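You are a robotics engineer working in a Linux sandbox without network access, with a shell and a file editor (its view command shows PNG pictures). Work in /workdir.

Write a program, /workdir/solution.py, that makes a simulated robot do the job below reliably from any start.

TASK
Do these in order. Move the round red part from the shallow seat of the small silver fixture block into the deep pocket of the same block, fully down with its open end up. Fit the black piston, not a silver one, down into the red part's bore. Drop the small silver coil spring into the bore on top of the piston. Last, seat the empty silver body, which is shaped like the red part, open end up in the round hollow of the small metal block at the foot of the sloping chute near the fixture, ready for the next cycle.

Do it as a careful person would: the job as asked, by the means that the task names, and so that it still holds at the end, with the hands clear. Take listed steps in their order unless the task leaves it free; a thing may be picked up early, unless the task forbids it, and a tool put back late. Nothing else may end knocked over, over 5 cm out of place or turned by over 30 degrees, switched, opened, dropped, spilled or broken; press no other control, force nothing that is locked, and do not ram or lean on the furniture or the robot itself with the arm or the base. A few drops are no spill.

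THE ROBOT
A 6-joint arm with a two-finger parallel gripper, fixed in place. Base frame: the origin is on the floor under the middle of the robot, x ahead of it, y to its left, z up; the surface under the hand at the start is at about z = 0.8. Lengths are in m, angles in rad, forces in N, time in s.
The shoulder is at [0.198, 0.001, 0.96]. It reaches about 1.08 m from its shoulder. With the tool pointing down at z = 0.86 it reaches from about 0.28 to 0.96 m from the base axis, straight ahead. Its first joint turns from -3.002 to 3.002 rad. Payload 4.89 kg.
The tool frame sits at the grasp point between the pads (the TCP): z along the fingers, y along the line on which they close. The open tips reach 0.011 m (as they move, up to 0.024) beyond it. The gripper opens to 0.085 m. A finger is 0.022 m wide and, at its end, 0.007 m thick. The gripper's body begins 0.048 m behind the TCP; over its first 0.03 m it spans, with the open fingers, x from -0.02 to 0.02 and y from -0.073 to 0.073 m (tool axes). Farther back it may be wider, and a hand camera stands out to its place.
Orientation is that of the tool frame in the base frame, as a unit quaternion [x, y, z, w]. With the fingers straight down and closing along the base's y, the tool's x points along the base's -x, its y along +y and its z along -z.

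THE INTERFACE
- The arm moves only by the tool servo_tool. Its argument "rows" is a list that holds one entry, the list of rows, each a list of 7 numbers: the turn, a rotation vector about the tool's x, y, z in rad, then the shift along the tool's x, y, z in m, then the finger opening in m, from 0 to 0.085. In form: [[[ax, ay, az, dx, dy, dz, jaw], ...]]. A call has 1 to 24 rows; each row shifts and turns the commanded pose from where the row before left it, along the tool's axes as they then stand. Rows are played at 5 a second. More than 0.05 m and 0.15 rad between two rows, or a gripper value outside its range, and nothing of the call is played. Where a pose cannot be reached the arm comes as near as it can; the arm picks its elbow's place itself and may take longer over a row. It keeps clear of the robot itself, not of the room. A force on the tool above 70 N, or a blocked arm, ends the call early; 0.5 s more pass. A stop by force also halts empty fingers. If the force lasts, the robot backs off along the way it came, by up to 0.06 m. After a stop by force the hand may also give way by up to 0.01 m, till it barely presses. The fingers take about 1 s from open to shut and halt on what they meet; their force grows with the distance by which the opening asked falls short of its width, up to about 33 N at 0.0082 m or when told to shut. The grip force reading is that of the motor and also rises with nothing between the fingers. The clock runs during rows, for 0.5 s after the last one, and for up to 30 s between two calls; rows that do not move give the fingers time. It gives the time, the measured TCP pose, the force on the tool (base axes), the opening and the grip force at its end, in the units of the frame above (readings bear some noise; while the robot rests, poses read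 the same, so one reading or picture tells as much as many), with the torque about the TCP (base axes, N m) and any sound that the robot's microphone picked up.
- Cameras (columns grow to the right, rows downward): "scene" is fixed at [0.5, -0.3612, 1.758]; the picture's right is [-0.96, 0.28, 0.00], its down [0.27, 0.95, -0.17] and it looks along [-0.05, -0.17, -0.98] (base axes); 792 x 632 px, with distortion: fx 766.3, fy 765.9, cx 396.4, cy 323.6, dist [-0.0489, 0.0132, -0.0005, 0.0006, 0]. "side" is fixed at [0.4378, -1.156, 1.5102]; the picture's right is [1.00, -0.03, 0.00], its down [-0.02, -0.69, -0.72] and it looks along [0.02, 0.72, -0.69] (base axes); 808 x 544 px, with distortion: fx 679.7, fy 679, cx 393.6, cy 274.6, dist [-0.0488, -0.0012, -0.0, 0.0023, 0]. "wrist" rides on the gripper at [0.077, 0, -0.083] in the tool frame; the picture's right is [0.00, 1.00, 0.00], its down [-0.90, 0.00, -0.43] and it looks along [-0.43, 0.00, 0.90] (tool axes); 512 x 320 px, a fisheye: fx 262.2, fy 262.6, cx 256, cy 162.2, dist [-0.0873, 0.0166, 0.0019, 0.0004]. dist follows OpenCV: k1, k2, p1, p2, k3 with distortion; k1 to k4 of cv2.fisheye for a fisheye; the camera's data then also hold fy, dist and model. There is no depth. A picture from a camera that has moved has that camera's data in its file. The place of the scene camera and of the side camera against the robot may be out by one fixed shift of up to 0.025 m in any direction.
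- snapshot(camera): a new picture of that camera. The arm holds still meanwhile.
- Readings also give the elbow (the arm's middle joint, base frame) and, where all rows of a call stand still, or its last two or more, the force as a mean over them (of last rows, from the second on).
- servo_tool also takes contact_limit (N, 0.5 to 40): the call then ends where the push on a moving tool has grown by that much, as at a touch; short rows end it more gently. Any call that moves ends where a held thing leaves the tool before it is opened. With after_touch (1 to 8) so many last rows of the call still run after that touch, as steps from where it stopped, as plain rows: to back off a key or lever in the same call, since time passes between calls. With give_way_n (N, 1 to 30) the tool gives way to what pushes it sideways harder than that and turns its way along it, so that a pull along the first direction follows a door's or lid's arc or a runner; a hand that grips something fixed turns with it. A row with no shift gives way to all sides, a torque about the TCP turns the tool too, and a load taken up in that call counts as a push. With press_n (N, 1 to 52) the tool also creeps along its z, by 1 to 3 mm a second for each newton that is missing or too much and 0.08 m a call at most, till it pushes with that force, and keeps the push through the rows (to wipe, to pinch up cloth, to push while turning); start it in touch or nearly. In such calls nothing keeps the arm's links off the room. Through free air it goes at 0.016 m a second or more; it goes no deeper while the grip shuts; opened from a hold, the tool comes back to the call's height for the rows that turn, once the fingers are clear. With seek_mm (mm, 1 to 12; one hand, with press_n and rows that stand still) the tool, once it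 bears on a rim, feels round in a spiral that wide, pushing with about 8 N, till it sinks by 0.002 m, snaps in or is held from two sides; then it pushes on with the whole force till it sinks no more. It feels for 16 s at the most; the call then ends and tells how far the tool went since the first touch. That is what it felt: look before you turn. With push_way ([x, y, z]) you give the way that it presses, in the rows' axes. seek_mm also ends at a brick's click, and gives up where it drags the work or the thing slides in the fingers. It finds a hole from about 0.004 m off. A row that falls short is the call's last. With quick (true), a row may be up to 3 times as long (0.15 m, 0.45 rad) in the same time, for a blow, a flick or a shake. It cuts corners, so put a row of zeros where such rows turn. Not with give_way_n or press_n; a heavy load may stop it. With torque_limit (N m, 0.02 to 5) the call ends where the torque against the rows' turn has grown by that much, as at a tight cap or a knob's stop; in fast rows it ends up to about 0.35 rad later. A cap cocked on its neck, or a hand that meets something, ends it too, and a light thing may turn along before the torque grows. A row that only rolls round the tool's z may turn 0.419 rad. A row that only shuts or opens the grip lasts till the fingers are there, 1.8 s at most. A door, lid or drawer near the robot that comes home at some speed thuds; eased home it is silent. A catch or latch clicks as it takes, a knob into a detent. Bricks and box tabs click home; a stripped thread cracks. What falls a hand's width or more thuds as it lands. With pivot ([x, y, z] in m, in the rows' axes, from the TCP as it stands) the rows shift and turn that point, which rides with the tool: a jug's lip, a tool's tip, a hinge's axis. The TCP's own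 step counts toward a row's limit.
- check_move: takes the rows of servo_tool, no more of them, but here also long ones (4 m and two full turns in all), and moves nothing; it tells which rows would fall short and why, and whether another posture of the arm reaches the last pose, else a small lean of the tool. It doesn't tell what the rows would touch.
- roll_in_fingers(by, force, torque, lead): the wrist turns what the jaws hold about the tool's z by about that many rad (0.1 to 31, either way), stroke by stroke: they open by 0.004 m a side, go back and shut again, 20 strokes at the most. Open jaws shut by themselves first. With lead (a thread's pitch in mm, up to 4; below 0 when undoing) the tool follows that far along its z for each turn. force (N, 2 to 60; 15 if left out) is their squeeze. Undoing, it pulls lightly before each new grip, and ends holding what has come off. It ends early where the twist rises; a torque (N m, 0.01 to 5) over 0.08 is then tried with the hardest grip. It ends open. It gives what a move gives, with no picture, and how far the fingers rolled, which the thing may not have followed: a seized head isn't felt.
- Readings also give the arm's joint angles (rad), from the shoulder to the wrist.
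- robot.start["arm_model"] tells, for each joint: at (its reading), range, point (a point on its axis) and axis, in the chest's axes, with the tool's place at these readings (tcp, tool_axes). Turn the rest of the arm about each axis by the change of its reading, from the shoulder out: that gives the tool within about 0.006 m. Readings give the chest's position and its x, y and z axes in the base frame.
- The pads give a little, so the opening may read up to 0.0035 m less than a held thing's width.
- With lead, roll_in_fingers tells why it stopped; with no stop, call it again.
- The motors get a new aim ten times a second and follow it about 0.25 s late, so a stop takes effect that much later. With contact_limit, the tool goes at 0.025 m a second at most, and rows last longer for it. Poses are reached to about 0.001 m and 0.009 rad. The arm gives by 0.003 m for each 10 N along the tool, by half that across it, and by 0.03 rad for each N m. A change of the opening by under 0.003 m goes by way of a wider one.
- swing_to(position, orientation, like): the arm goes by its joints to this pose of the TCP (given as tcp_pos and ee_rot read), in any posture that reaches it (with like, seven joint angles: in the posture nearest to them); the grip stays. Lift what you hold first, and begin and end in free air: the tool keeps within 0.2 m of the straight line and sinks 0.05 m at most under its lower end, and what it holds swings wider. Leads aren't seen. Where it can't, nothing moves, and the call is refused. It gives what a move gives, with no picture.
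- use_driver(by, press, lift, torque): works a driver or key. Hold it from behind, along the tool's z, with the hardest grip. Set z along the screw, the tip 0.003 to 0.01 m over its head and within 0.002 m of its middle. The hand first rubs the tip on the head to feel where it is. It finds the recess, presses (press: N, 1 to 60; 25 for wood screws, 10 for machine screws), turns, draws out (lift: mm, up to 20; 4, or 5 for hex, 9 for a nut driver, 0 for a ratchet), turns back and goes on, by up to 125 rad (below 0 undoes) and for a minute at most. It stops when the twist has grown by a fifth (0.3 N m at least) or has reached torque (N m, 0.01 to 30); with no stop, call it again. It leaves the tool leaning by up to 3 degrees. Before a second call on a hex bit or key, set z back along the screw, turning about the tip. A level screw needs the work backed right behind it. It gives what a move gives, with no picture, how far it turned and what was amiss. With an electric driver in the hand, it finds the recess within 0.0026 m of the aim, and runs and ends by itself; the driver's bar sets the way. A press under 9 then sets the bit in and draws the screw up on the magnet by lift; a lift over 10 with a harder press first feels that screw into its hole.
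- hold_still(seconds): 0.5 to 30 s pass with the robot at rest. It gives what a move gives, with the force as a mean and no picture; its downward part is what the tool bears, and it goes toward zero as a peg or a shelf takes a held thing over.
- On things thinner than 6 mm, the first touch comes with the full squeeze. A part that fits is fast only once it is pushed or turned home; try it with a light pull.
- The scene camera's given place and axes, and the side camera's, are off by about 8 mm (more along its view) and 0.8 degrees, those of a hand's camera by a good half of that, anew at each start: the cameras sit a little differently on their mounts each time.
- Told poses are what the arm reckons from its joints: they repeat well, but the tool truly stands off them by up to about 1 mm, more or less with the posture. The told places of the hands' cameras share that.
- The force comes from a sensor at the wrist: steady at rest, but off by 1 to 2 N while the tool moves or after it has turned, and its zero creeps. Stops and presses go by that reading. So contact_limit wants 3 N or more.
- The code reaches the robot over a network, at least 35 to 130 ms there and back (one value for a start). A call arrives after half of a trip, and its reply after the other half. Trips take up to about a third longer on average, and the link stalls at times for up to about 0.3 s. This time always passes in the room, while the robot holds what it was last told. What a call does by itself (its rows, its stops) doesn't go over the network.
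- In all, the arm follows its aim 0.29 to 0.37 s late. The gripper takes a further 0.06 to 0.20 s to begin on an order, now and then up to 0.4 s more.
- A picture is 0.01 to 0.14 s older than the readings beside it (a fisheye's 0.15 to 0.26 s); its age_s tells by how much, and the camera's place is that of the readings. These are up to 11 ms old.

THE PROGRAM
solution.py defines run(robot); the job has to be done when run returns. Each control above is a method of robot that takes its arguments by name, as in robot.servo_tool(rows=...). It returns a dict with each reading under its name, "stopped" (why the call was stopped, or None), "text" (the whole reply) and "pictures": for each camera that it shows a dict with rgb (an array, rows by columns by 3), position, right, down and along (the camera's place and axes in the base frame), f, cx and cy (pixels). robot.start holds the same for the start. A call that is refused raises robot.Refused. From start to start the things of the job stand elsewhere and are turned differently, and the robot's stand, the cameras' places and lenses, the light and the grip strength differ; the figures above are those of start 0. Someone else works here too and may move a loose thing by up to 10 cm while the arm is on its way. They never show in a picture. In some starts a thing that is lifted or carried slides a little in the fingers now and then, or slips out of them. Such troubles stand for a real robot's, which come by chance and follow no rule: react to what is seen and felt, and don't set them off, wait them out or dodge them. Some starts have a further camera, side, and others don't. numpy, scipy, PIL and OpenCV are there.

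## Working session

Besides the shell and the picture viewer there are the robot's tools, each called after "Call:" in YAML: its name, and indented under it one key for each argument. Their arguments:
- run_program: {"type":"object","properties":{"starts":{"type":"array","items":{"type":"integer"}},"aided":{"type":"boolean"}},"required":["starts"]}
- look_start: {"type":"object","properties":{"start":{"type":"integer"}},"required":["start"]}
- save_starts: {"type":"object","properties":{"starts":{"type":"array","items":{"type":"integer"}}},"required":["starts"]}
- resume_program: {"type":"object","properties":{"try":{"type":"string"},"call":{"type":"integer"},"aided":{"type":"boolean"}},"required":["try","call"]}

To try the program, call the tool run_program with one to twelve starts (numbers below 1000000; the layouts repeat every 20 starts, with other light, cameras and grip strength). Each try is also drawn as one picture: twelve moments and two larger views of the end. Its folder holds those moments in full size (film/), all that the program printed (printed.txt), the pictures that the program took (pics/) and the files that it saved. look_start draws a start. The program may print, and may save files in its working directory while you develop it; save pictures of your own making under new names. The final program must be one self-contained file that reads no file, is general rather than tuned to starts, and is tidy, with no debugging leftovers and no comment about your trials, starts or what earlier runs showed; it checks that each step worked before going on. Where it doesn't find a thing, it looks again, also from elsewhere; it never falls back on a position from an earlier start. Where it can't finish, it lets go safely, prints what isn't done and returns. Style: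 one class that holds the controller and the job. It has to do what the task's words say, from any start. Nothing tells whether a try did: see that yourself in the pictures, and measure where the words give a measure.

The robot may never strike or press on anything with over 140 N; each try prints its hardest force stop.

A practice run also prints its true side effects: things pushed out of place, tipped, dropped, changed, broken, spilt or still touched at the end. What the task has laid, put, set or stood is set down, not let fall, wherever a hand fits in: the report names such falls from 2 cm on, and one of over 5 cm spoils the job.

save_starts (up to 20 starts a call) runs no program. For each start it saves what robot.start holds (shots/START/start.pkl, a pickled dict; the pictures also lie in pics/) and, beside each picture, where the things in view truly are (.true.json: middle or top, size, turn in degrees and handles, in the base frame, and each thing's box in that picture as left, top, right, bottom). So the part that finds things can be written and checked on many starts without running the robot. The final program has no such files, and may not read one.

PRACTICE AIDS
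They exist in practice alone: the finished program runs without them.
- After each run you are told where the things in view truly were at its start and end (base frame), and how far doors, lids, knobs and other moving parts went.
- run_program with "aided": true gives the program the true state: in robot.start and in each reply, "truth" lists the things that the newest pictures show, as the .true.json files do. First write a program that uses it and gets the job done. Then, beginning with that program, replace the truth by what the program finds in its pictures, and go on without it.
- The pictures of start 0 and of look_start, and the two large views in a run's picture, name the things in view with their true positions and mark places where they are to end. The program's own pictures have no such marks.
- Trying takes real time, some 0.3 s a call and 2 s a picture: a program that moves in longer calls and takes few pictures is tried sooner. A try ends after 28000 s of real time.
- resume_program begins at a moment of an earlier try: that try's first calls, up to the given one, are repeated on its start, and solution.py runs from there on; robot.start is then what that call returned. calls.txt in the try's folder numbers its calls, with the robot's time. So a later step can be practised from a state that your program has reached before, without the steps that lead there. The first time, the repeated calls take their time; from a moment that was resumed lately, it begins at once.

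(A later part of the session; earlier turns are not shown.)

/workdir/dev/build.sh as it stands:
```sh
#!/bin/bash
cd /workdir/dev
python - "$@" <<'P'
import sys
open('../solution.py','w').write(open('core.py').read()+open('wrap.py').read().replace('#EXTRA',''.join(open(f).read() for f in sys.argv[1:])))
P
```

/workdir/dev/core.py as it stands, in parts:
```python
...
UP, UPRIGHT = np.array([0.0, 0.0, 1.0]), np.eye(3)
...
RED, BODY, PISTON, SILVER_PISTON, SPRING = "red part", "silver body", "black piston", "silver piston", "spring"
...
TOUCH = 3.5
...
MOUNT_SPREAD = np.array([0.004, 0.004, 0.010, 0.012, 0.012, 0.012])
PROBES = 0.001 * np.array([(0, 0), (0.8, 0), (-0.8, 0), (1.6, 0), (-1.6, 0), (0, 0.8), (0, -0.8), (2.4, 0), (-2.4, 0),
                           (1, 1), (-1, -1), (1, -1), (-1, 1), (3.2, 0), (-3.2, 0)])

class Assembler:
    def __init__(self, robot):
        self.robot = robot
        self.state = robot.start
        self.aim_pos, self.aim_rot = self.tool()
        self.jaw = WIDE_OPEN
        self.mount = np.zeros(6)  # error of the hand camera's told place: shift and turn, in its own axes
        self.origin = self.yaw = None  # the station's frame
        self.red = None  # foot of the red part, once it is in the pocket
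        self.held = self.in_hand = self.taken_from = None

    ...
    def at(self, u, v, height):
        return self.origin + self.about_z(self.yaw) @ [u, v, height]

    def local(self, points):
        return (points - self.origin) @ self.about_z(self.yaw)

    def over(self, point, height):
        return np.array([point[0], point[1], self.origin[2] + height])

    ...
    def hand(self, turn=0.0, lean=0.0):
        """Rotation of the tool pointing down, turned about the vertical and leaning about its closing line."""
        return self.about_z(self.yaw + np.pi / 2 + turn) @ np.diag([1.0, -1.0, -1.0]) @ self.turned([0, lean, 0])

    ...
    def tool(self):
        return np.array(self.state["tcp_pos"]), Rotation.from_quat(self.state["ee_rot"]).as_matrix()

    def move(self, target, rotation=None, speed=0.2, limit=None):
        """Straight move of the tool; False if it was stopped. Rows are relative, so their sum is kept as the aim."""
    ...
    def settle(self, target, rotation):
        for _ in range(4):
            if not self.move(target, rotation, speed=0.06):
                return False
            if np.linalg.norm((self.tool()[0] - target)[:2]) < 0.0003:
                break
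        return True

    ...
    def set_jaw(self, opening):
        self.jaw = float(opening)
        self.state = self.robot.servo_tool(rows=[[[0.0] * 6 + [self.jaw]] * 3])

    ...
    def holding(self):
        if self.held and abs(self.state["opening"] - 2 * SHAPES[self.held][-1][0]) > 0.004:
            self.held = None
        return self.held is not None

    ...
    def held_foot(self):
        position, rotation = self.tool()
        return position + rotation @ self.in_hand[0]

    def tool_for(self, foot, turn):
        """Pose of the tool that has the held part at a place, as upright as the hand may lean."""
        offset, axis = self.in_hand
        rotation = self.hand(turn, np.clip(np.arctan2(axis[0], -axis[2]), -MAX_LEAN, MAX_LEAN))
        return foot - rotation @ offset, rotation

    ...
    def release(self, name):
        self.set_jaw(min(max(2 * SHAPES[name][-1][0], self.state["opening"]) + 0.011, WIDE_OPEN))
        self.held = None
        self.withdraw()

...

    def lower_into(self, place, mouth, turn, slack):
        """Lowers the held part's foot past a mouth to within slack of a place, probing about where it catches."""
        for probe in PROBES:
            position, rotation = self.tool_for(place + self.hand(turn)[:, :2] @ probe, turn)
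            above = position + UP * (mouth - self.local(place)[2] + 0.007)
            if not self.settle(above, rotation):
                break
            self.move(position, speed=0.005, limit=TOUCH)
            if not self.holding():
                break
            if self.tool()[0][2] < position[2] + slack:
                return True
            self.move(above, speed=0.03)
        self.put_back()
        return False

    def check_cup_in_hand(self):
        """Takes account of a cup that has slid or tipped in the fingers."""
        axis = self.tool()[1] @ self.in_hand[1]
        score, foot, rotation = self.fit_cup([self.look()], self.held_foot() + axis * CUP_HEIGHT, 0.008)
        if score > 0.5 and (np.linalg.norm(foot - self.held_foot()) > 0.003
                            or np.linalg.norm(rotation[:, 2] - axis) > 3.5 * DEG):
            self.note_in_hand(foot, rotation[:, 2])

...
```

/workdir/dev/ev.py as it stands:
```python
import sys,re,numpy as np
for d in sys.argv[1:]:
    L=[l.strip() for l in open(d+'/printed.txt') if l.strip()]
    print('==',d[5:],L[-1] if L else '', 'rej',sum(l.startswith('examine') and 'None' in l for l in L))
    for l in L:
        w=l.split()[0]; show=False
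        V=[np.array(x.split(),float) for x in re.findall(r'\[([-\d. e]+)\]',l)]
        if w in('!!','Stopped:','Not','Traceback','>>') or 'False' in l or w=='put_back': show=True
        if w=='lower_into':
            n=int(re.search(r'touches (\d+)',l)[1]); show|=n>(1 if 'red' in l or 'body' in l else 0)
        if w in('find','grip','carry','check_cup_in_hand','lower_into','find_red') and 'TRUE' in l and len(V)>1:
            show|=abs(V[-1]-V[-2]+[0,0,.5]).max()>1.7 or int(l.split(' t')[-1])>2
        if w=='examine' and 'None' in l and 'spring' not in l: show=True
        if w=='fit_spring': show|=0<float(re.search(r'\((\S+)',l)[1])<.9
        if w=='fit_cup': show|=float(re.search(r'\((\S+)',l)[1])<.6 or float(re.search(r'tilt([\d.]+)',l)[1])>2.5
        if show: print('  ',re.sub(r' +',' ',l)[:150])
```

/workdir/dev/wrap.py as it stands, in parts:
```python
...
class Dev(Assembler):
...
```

```bash
cd /workdir; grep -h ">>" runs/009*/printed.txt | cut -c1-330; python dev/ev.py runs/009* | grep -v ">>"
```

```text
>> (1, 0) [46.8  2.  35. ] [47.1  0.3 24.3] TRUE [46.9  0.8 24.4] t1 5.7 [0.0, 0.3, 0.8] 0.0077 stopped in row 5: it sank and bears again, or is held from two sides; the commanded pose is now the measured one t: 119.9
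>>   up [47.1  0.4 43.9] TRUE [46.9  0.8 44.4] t1
>> (0, -1.2) [45.6  0.4 35. ] [47.1 -0.5 24.2] TRUE [47.6  0.1 24.4] t1 4.9 [0.2, -0.3, 0.7] 0.0077 stopped in row 5: it sank and bears again, or is held from two sides; the commanded pose is now the measured one t: 132.2
>>   up [47.3 -0.4 44.3] TRUE [47.6  0.1 44.4] t1
>> (-2, 1) [48.2 -1.8 35.1] [48.2 -0.7 24.2] TRUE [47.6  0.1 24.4] t1 4.1 [0.1, 0.0, 1.7] 0.0077 stopped in row 5: it sank and bears again, or is held from two sides; the commanded pose is now the measured one t: 142.5
>>   up [48.2 -0.6 43.9] TRUE [47.6  0.1 44.4] t1
>> (3, 0) [46.6  3.7 35. ] [47.1  0.2 24.2] TRUE [46.9  0.8 24.4] t1 7.9 [0.2, 0.1, 0.5] 0.0077 stopped in row 5: it sank and bears again, or is held from two sides; the commanded pose is now the measured one t: 156.4
>>   up [47.   0.6 44.1] TRUE [46.9  0.8 44.4] t1
>> (-3.5, -1) [46.  -2.8 34.9] [48.2 -0.6 24.3] TRUE [47.6  0.1 24.4] t0 7.1 [0.2, 0.1, 0.7] 0.0077 stopped in row 5: it sank and bears again, or is held from two sides; the commanded pose is now the measured one t: 169.8
>>   up [48.2 -0.5 44. ] TRUE [47.6  0.1 44.4] t0
>> (1, 0) [47.3  1.8 34.8] [49.6 -0.  33.7] TRUE [49.8  0.1 34.8] t7 7.7 [0.4, -0.1, 0.3] 0.008 stopped in row 5: it sank and bears again, or is held from two sides; the commanded pose is now the measured one t: 122.1
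>>   up [49.  -0.3 53.5] TRUE [49.1  0.9 54.8] t7
>> (0, -1.2) [45.3 -0.1 35.5] [48.6  0.5 23.7] TRUE [49.1  0.9 24.8] t2 7.9 [0.2, -0.1, -0.1] 0.008 stopped in row 5: it sank and bears again, or is held from two sides; the commanded pose is now the measured one t: 139.0
>>   up [49.   0.8 43.3] TRUE [49.1  0.9 44.8] t2
>> (-2, 1) [48.1 -1.5 34.4] [47.9  1.6 23.9] TRUE [48.3  1.6 24.8] t1 6.1 [0.2, -0.5, 0.1] 0.008 stopped in row 5: it sank and bears again, or is held from two sides; the commanded pose is now the measured one t: 152.2
>>   up [48.1  1.3 43.5] TRUE [48.3  1.6 44.8] t1
>> (3, 0) [47.5  3.3 34.3] [46.2  0.6 23.8] TRUE [46.2  0.9 24.8] t1 10.8 [0.0, 0.3, 1.0] 0.0076 stopped in row 5: it sank and bears again, or is held from two sides; the commanded pose is now the measured one t: 168.9
>>   up [46.2  0.7 43.3] TRUE [46.2  0.9 44.8] t1
>> (-3.5, -1) [46.5 -3.1 33.9] [48.2 -0.3 23.6] TRUE [48.3  0.1 25.8] t0 10.0 [-0.1, -0.1, 0.8] 0.0076 stopped in row 5: it sank and bears again, or is held from two sides; the commanded pose is now the measured one t: 186.2
>>   up [48.3  0.  43.5] TRUE [48.3  0.1 44.8] t0
== 009_start1 END t 421.5 cpu 14 calls 261 views 46 rej 0
   !! call 74 stopped in row 5: it sank and bears again, or is held from two sides; the commanded pose i [47.1 -0. 59.4]
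   !! call 81 stopped in row 5: it sank and bears again, or is held from two sides; the commanded pose i [47.1 -0.8 59.3]
   !! call 87 stopped in row 5: it sank and bears again, or is held from two sides; the commanded pose i [48.1 -1. 59.3]
   !! call 93 stopped in row 5: it sank and bears again, or is held from two sides; the commanded pose i [47.1 -0.1 59.3]
   !! call 99 stopped in row 5: it sank and bears again, or is held from two sides; the commanded pose i [48.1 -0.9 59.4]
   lower_into black piston #169 v26 -> True touches 17 foot [48.1 -0.7 29. ] TRUE [47.6 0.1 27.4] t0
   fit_cup silver body #242 v43 -> (0.610 [171.9 -18. 55.1] tilt2.9) TRUE [169.9 -16.3 56.4] t2
== 009_start7 END t 370.1 cpu 14 calls 227 views 48 rej 0
   !! call 78 stopped in row 5: it sank and bears again, or is held from two sides; the commanded pose i [50. -0.2 69.6]
   !! call 87 stopped in row 5: it sank and bears again, or is held from two sides; the commanded pose i [48.7 0.2 59.6]
   !! call 94 stopped in row 5: it sank and bears again, or is held from two sides; the commanded pose i [48. 1.4 59.8]
   !! call 100 stopped in row 5: it sank and bears again, or is held from two sides; the commanded pose i [46. 1.1 59.7]
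   !! call 107 stopped in row 5: it sank and bears again, or is held from two sides; the commanded pose i [48.2 -0.4 59.5]
   lower_into black piston #143 v28 -> True touches 10 foot [48.6 0.8 28.7] TRUE [49.1 0.9 30.8] t0
   carry silver body #209 v44 -> True foot [171.6 -16.8 58.4] open 0.0395 TRUE [171.4 -16.7 53.8] t0
```

```bash
cd /workdir/dev; python - <<'E'
s=open('core.py').read()
i=s.index('PROBES ='); j=s.index('\n\nclass Assembler')
s=s[:i]+'''PROBES = 0.002 * np.array([(0, 0), (1, 0), (-1, 0), (0, 1), (0, -1), (2, 0), (-2, 0)])  # along the tool's x and y
'''+s[j:]
i=s.index('    def lower_into'); j=s.index('    def check_cup_in_hand')
s=s[:i]+'''    def lower_into(self, place, mouth, turn, slack):
        """Lowers the held part's foot past a mouth to within slack of a place, feeling about where it catches."""
        for probe in PROBES:
            position, rotation = self.tool_for(place + self.hand(turn)[:, :2] @ probe, turn)
            above = position + UP * (mouth - self.local(place)[2] + 0.007)
            if not self.settle(above, rotation):
                break
            self.move(position, speed=0.005, limit=TOUCH)
            if self.holding() and self.held == PISTON and self.tool()[0][2] > position[2] + slack:
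                self.state = self.robot.servo_tool(rows=[[[0.0] * 6 + [self.jaw]] * 5], press_n=5, seek_mm=5)
                self.aim_pos, self.aim_rot = self.tool()
                self.move(self.aim_pos + UP * max(position[2] - self.aim_pos[2], 0), speed=0.01)
            if not self.holding():
                break
            if self.tool()[0][2] < position[2] + slack:
                return True
            self.move(self.aim_pos + UP * (above - self.aim_pos), speed=0.03)
        return False

'''+s[j:]
open('core.py','w').write(s)
E
cat > x2.py <<'E'
once = set()
def carry(self, goal, turn):
    rng = np.random.default_rng(int(abs(self.mount[0]) * 1e6) // 300)
    if self.held == RED and RED not in once:
        once.add(RED); u = rng.uniform(.015, .043)
        Assembler.carry(self, self.at(u, rng.uniform(-.003, .003), 0), 0); self.set_jaw(.05); self.held = None; print('>> drop red', u); return False
    if self.held == SPRING and SPRING not in once:
        once.add(SPRING); t = rng.choice([-1, 1]) * rng.uniform(0.8, 1.57); p = self.held_foot()
        self.move(self.aim_pos + UP * .04); R = self.hand(t, .95)
        self.move(self.over(p, .06) - R @ self.in_hand[0], R); self.move(self.over(p, .012) - R @ self.in_hand[0], limit=5)
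        self.release(SPRING); self.move(self.aim_pos + UP * .06); print('>> lay spring', t); return False
    if self.held == BODY and BODY not in once:
        once.add(BODY); o = [rng.uniform(-.008, -.002), rng.uniform(-.008, .008), 0]
        Assembler.carry(self, goal + o, turn); self.move(self.aim_pos - UP * .016); self.set_jaw(.05); self.held = None; print('>> drop body', o); return False
    return Assembler.carry(self, goal, turn)
Dev.carry = carry
E
./build.sh x2.py
```

```text
(no output)
```

Call:
run_program:
  starts: [2,12,14,3]
  aided: true

```text
start 2: the program ran to its end; ended at 389 s after 246 calls; force stops 0; side effects: none; picture: runs/010_start2/film.png
truly, at the start (base frame, m): red disc part middle [0.534, -0.683, 0.839], turned -135.0 degrees; deep fixture pocket top [0.568, -0.649, 0.814], turned -135.0 degrees; wide plastic piston middle [0.521, -0.367, 0.809], turned 71.0 degrees; bore of the red disc part top [0.534, -0.683, 0.829], turned -135.0 degrees; coil spring middle [0.351, -0.3, 0.806], turned 158.0 degrees; wide-bore cylinder body middle [0.113, -0.618, 0.812], turned -60.0 degrees; pick-up nest top [0.667, -0.574, 0.83], turned 9.0 degrees
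truly, at the end (base frame, m): red disc part middle [0.568, -0.649, 0.826], turned 161.0 degrees; deep fixture pocket top [0.568, -0.649, 0.814], turned -135.0 degrees; wide plastic piston middle [0.568, -0.649, 0.825], turned 63.0 degrees; bore of the red disc part top [0.568, -0.649, 0.816], turned 161.0 degrees; coil spring middle [0.567, -0.649, 0.833], turned -58.0 degrees; wide-bore cylinder body middle [0.669, -0.573, 0.842], turned 69.0 degrees; pick-up nest top [0.667, -0.574, 0.83], turned 9.0 degrees; narrow aluminium piston middle [0.413, -0.396, 0.809], turned -135.0 degrees; upper coils middle [0.567, -0.649, 0.825], slid to 0.0 (shut 0.0, open 0.008); clamp knob middle [0.806, -0.53, 0.818], turned to 0.0 degrees (shut 0.0, open 180.0)
truly, parts that move: upper coils slides from 0 (shut) to 8 (open) mm: 0 at the start, 0 to 0.1 on the way, 0 at the end; spring feeder slide slides from 0 (shut) to 66 (open) mm: 0 at the start, 0 to 0 on the way, 0 at the end; clamp knob turns from 0 (shut) to 180 (open) degrees: 0 at the start, 0 to 0 on the way, 0 at the end; slotted stop bar slides from 0 (shut) to 40 (open) mm: 0 at the start, 0 to 0 on the way, 0 at the end; height probe slides from 0 (shut) to 64 (open) mm: 0 at the start, 0 to 0 on the way, 0 at the end

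start 12: the program ran to its end; ended at 375 s after 242 calls; force stops 0; side effects: none; picture: runs/010_start12/film.png
truly, at the start (base frame, m): red disc part middle [0.534, -0.683, 0.839], turned -135.0 degrees; deep fixture pocket top [0.568, -0.649, 0.814], turned -135.0 degrees; wide plastic piston middle [0.597, -0.269, 0.809], turned 67.0 degrees; bore of the red disc part top [0.534, -0.683, 0.829], turned -135.0 degrees; coil spring middle [0.456, -0.453, 0.806], turned 104.0 degrees; wide-bore cylinder body middle [0.218, -0.607, 0.812], turned -64.0 degrees; pick-up nest top [0.667, -0.574, 0.83], turned 9.0 degrees; spring feeder slide middle [0.421, -0.809, 0.826], slid to 0.0 (shut 0.0, open 0.066)
truly, at the end (base frame, m): red disc part middle [0.569, -0.65, 0.826], turned -135.0 degrees; deep fixture pocket top [0.568, -0.649, 0.814], turned -135.0 degrees; wide plastic piston middle [0.568, -0.65, 0.825], turned 62.0 degrees; bore of the red disc part top [0.569, -0.65, 0.816], turned -135.0 degrees; coil spring middle [0.568, -0.648, 0.833], turned -110.0 degrees; wide-bore cylinder body middle [0.67, -0.573, 0.842], turned -14.0 degrees; pick-up nest top [0.667, -0.574, 0.83], turned 9.0 degrees; narrow aluminium piston middle [0.504, -0.305, 0.809], turned -135.0 degrees; upper coils middle [0.568, -0.648, 0.825], slid to 0.0 (shut 0.0, open 0.008); clamp knob middle [0.806, -0.53, 0.818], turned to 0.0 degrees (shut 0.0, open 180.0)
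truly, parts that move: spring feeder slide slides from 0 (shut) to 66 (open) mm: 0 at the start, 0 to 0 on the way, 0 at the end; upper coils slides from 0 (shut) to 8 (open) mm: 0 at the start, 0 to 0.3 on the way, 0 at the end; clamp knob turns from 0 (shut) to 180 (open) degrees: 0 at the start, 0 to 0 on the way, 0 at the end; slotted stop bar slides from 0 (shut) to 40 (open) mm: 0 at the start, 0 to 0 on the way, 0 at the end; height probe slides from 0 (shut) to 64 (open) mm: 0 at the start, 0 to 0 on the way, 0 at the end; press ram slides from 0 (shut) to 40 (open) mm: 0 at the start, 0 to 0 on the way, 0 at the end

start 14: the program ran to its end; ended at 427 s after 262 calls; force stops 0; side effects: none; picture: runs/010_start14/film.png
truly, at the start (base frame, m): red disc part middle [0.57, -0.718, 0.839], turned -135.0 degrees; deep fixture pocket top [0.604, -0.685, 0.814], turned -135.0 degrees; wide plastic piston middle [0.186, -0.631, 0.809], turned 32.0 degrees; bore of the red disc part top [0.57, -0.718, 0.829], turned -135.0 degrees; coil spring middle [0.244, -0.715, 0.806], turned 131.0 degrees; wide-bore cylinder body middle [0.13, -0.732, 0.812], turned -13.0 degrees; pick-up nest top [0.703, -0.609, 0.83], turned 9.0 degrees
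truly, at the end (base frame, m): red disc part middle [0.604, -0.684, 0.826], turned -55.0 degrees; deep fixture pocket top [0.604, -0.685, 0.814], turned -135.0 degrees; wide plastic piston middle [0.604, -0.684, 0.825], turned 23.0 degrees; bore of the red disc part top [0.604, -0.684, 0.816], turned -55.0 degrees; coil spring middle [0.604, -0.685, 0.825], turned -173.0 degrees; wide-bore cylinder body middle [0.704, -0.61, 0.842], turned 154.0 degrees; pick-up nest top [0.703, -0.609, 0.83], turned 9.0 degrees; narrow aluminium piston middle [0.396, -0.484, 0.809], turned -135.0 degrees; upper coils middle [0.604, -0.685, 0.833], slid to 0.0 (shut 0.0, open 0.008); clamp knob middle [0.842, -0.566, 0.818], turned to 0.0 degrees (shut 0.0, open 180.0)
truly, parts that move: upper coils slides from 0 (shut) to 8 (open) mm: 0 at the start, 0 to 0.4 on the way, 0 at the end; spring feeder slide slides from 0 (shut) to 66 (open) mm: 0 at the start, 0 to 0 on the way, 0 at the end; slotted stop bar slides from 0 (shut) to 40 (open) mm: 0 at the start, 0 to 0 on the way, 0 at the end; cap pusher slides from 0 (shut) to 83 (open) mm: 0 at the start, 0 to 0 on the way, 0 at the end; clamp knob turns from 0 (shut) to 180 (open) degrees: 0 at the start, 0 to 0 on the way, 0 at the end; height probe slides from 0 (shut) to 64 (open) mm: 0 at the start, 0 to 0 on the way, 0 at the end

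start 3: the program ran to its end; ended at 378 s after 237 calls; force stops 0; side effects: none; picture: runs/010_start3/film.png
truly, at the start (base frame, m): red disc part middle [0.499, -0.718, 0.839], turned -135.0 degrees; deep fixture pocket top [0.533, -0.685, 0.814], turned -135.0 degrees; wide plastic piston middle [0.082, -0.662, 0.809], turned -28.0 degrees; bore of the red disc part top [0.499, -0.718, 0.829], turned -135.0 degrees; coil spring middle [0.269, -0.467, 0.806], turned 135.0 degrees; wide-bore cylinder body middle [0.086, -0.762, 0.812], turned -148.0 degrees; pick-up nest top [0.632, -0.609, 0.83], turned 9.0 degrees; upper coils middle [0.269, -0.467, 0.814], slid to 0.0 (shut 0.0, open 0.008); narrow aluminium piston middle [0.327, -0.481, 0.809], turned -135.0 degrees
truly, at the end (base frame, m): red disc part middle [0.533, -0.685, 0.826], turned -126.0 degrees; deep fixture pocket top [0.533, -0.685, 0.814], turned -135.0 degrees; wide plastic piston middle [0.532, -0.686, 0.825], turned -30.0 degrees; bore of the red disc part top [0.533, -0.685, 0.816], turned -126.0 degrees; coil spring middle [0.532, -0.686, 0.825], turned 51.0 degrees; wide-bore cylinder body middle [0.633, -0.61, 0.842], turned -35.0 degrees; pick-up nest top [0.632, -0.609, 0.83], turned 9.0 degrees; narrow aluminium piston middle [0.327, -0.481, 0.809], turned -135.0 degrees; upper coils middle [0.532, -0.686, 0.833], slid to 0.0 (shut 0.0, open 0.008); clamp knob middle [0.771, -0.566, 0.818], turned to 0.0 degrees (shut 0.0, open 180.0)
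truly, parts that move: upper coils slides from 0 (shut) to 8 (open) mm: 0 at the start, 0 to 0.1 on the way, 0 at the end; spring feeder slide slides from 0 (shut) to 66 (open) mm: 0 at the start, 0 to 0 on the way, 0 at the end; clamp knob turns from 0 (shut) to 180 (open) degrees: 0 at the start, 0 to 0 on the way, 0 at the end; slotted stop bar slides from 0 (shut) to 40 (open) mm: 0 at the start, 0 to 0 on the way, 0 at the end; height probe slides from 0 (shut) to 64 (open) mm: 0 at the start, 0 to 0 on the way, 0 at the end; cap pusher slides from 0 (shut) to 83 (open) mm: 0 at the start, 0 to 0 on the way, 0 at the end
```

```bash
cd /workdir; python dev/ev.py runs/010* | cut -c1-140 | head -90
```

```text
== 010_start12 END t 374.5 cpu 20 calls 243 views 57 rej 2
   >> drop red 0.018599965677537588
   carry red part #31 v7 -> False foot [18.5 0. 37.7] open 0.0500 TRUE [19.1 1. 31.2] t0
   find_red #41 v11 -> ([19.1 0.4 29.9] tilt0.3) TRUE [19.1 1. 31.2] t0
   grip red part #48 v11 -> True foot [19.2 0.4 29.9] open 0.0399 TRUE [19.1 1. 31.2] t0
   examine black piston #81 v22 -> None TRUE [344.9 196.7 0.2] t0
   !! call 107 stopped in row 5: it sank and bears again, or is held from two sides; the commanded pose i [47.6 -0.6 59.3]
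   lower_into black piston #108 v26 -> True touches 1 foot [47.8 -0.4 29.2] TRUE [48.1 0.2 30.2] t0
   >> lay spring -1.1844439540788887
   carry spring #138 v32 -> False foot [ 88.3 209.8 86.3] open 0.0269 TRUE [ 95.3 217.9 2.7] t90
   find spring #158 v40 -> ([ 82.7 211.6 8. ] tilt90.0 -0.785) TRUE [ 95.3 217.9 2.7] t90
   grip spring #165 v40 -> True foot [ 82.6 211.7 8. ] open 0.0160 TRUE [ 95.3 216.5 2.7] t90
   carry spring #167 v40 -> True foot [ 82.6 211. 35. ] open 0.0160 TRUE [ 86.1 212.9 42.7] t161
   put_back spring #170 v40 -> None TRUE [ 79.1 211.5 8.7] t180
   find spring #180 v44 -> ([ 79.5 211. 0. ] tilt0.0 0.000) TRUE [ 79.1 211.5 8.7] t180
   grip spring #184 v44 -> True foot [ 79.6 211. 0. ] open 0.0160 TRUE [ 79.8 210.8 8.7] t180
   carry spring #188 v44 -> True foot [48.2 0.6 57.9] open 0.0160 TRUE [48.8 0.9 66.7] t180
   lower_into spring #191 v44 -> True touches 0 foot [47.6 0.1 29.1] TRUE [48.1 0.2 37.7] t180
   >> drop body [-0.007228578783384803, -1.155420095816026e-05, 0]
   carry silver body #232 v54 -> False foot [165.5 -12.5 41.9] open 0.0500 TRUE [173.2 -17.8 30.2] t0
   fit_cup #239 v57 -> (0.737 [173. -18.6 29.9] tilt3.4)
== 010_start14 END t 426.6 cpu 24 calls 263 views 60 rej 2
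   >> drop red 0.0417680478696113
   carry red part #33 v7 -> False foot [41.5 -2.1 37.8] open 0.0499 TRUE [50.1 -0. 22.8] t26
   fit_cup #43 v11 -> (0.894 [43.9 -0.5 23.9] tilt26.6)
   find_red #43 v11 -> ([43.9 -0.5 23.9] tilt26.6) TRUE [50.1 -0. 22.8] t26
   grip red part #49 v11 -> True foot [43.9 -0.4 23.9] open 0.0397 TRUE [50.1 -0. 22.8] t26
   fit_spring #123 v31 -> (0.519 [-324.2 311. 8. ] tilt90.0)
   >> lay spring 0.9599149937609431
   carry spring #146 v35 -> False foot [-211.8 221.2 86.7] open 0.0267 TRUE [-216.7 221. 2.3] t90
   find spring #156 v39 -> ([-222.5 224.4 8. ] tilt90.0 0.785) TRUE [-216.7 221. 2.3] t90
   grip spring #162 v39 -> True foot [-222.8 224.1 8. ] open 0.0159 TRUE [-217.5 220.3 2.3] t90
   carry spring #164 v39 -> True foot [-222.6 224.4 35.1] open 0.0159 TRUE [-220.3 223.1 34.3] t20
   put_back spring #167 v39 -> None TRUE [-223.8 226.7 0.3] t0
   >> drop body [-0.002263989742226148, -0.0046770910387336495, 0]
   carry silver body #231 v53 -> False foot [165.6 -18. 41.6] open 0.0496 TRUE [170.3 -16.9 34.8] t15
   fit_cup #238 v56 -> (0.746 [167. -18.2 34.8] tilt14.9)
   grip silver body #242 v56 -> True foot [167.1 -18.3 34.8] open 0.0400 TRUE [170.3 -16.9 34.8] t15
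== 010_start2 END t 388.7 cpu 23 calls 247 views 55 rej 2
   >> drop red 0.03754008186487064
   carry red part #30 v7 -> False foot [37.2 2.3 37.9] open 0.0500 TRUE [50.7 -0.9 22.9] t34
   fit_cup #40 v11 -> (0.832 [43.1 1.7 25.6] tilt35.6)
   find_red #40 v11 -> ([43.1 1.7 25.6] tilt35.6) TRUE [50.7 -0.9 22.9] t34
   grip red part #47 v11 -> True foot [43.1 1.8 25.6] open 0.0396 TRUE [50.7 -0.9 22.9] t34
   fit_cup red part #50 v12 -> (0.756 [47.9 -2.4 37.5] tilt3.0) TRUE [48.6 -0.2 37.9] t1
   examine black piston #79 v20 -> None TRUE [265.9 236.5 -1.1] t0
   !! call 138 stopped in row 14: the held thing left the tool; the commanded pose is now the measured on [168.1 397.3 81. ]
   >> lay spring 1.4221144080971002
   carry spring #142 v34 -> False foot [159.9 398.5 86.6] open 0.0272 TRUE [166.7 366.4 7.4] t180
   find spring #152 v38 -> ([166.2 365.4 0. ] tilt0.0 0.000) TRUE [166.7 366.4 7.4] t180
   grip spring #159 v38 -> True foot [166.1 365.4 -0. ] open 0.0156 TRUE [166.7 366.4 7.4] t180
   carry spring #163 v38 -> True foot [46.8 0.5 58. ] open 0.0156 TRUE [47.2 1.2 64.4] t180
   lower_into spring #168 v38 -> True touches 0 foot [47. 0.4 29. ] TRUE [47.2 1.2 36.4] t180
   >> drop body [-0.003169982457527719, 0.004927052635783901, 0]
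   carry silver body #209 v48 -> False foot [172.3 -10.2 42.5] open 0.0504 TRUE [171.7 -15.5 33.9] t15
   fit_cup #216 v51 -> (0.805 [172.3 -11.8 34.9] tilt15.8)
   grip silver body #223 v51 -> True foot [172.2 -11.8 34.9] open 0.0396 TRUE [171.7 -15.5 33.9] t15
   fit_cup silver body #226 v52 -> (0.678 [172.7 -17.9 57.2] tilt3.3) TRUE [172.4 -16.2 57.9] t1
== 010_start3 END t 377.5 cpu 22 calls 238 views 55 rej 1
   >> drop red 0.029331005491607186
   carry red part #30 v7 -> False foot [29.1 2.2 38.2] open 0.0496 TRUE [28.5 1.3 30.8] t0
   >> lay spring -1.5318570461709702
   carry spring #128 v31 -> False foot [ -5.4 339.3 87. ] open 0.0269 TRUE [ 16.1 341.4 0.3] t0
   !! call 194 stopped in row 1: the held thing left the tool; the commanded pose is now the measured one [172.7 228.7 72.5]
   >> drop body [-0.0049290702517984595, 0.007207419141214965, 0]
   carry silver body #195 v47 -> False foot [172.4 229.3 36.4] open 0.0503 TRUE [180.3 214.3 -0.2] t0
```

```bash
cd /workdir/dev; ./build.sh; cp core.py core_v1.py; sed -i 's/max()>1.7/max()>2.2/' ev.py
```

```text
(no output)
```

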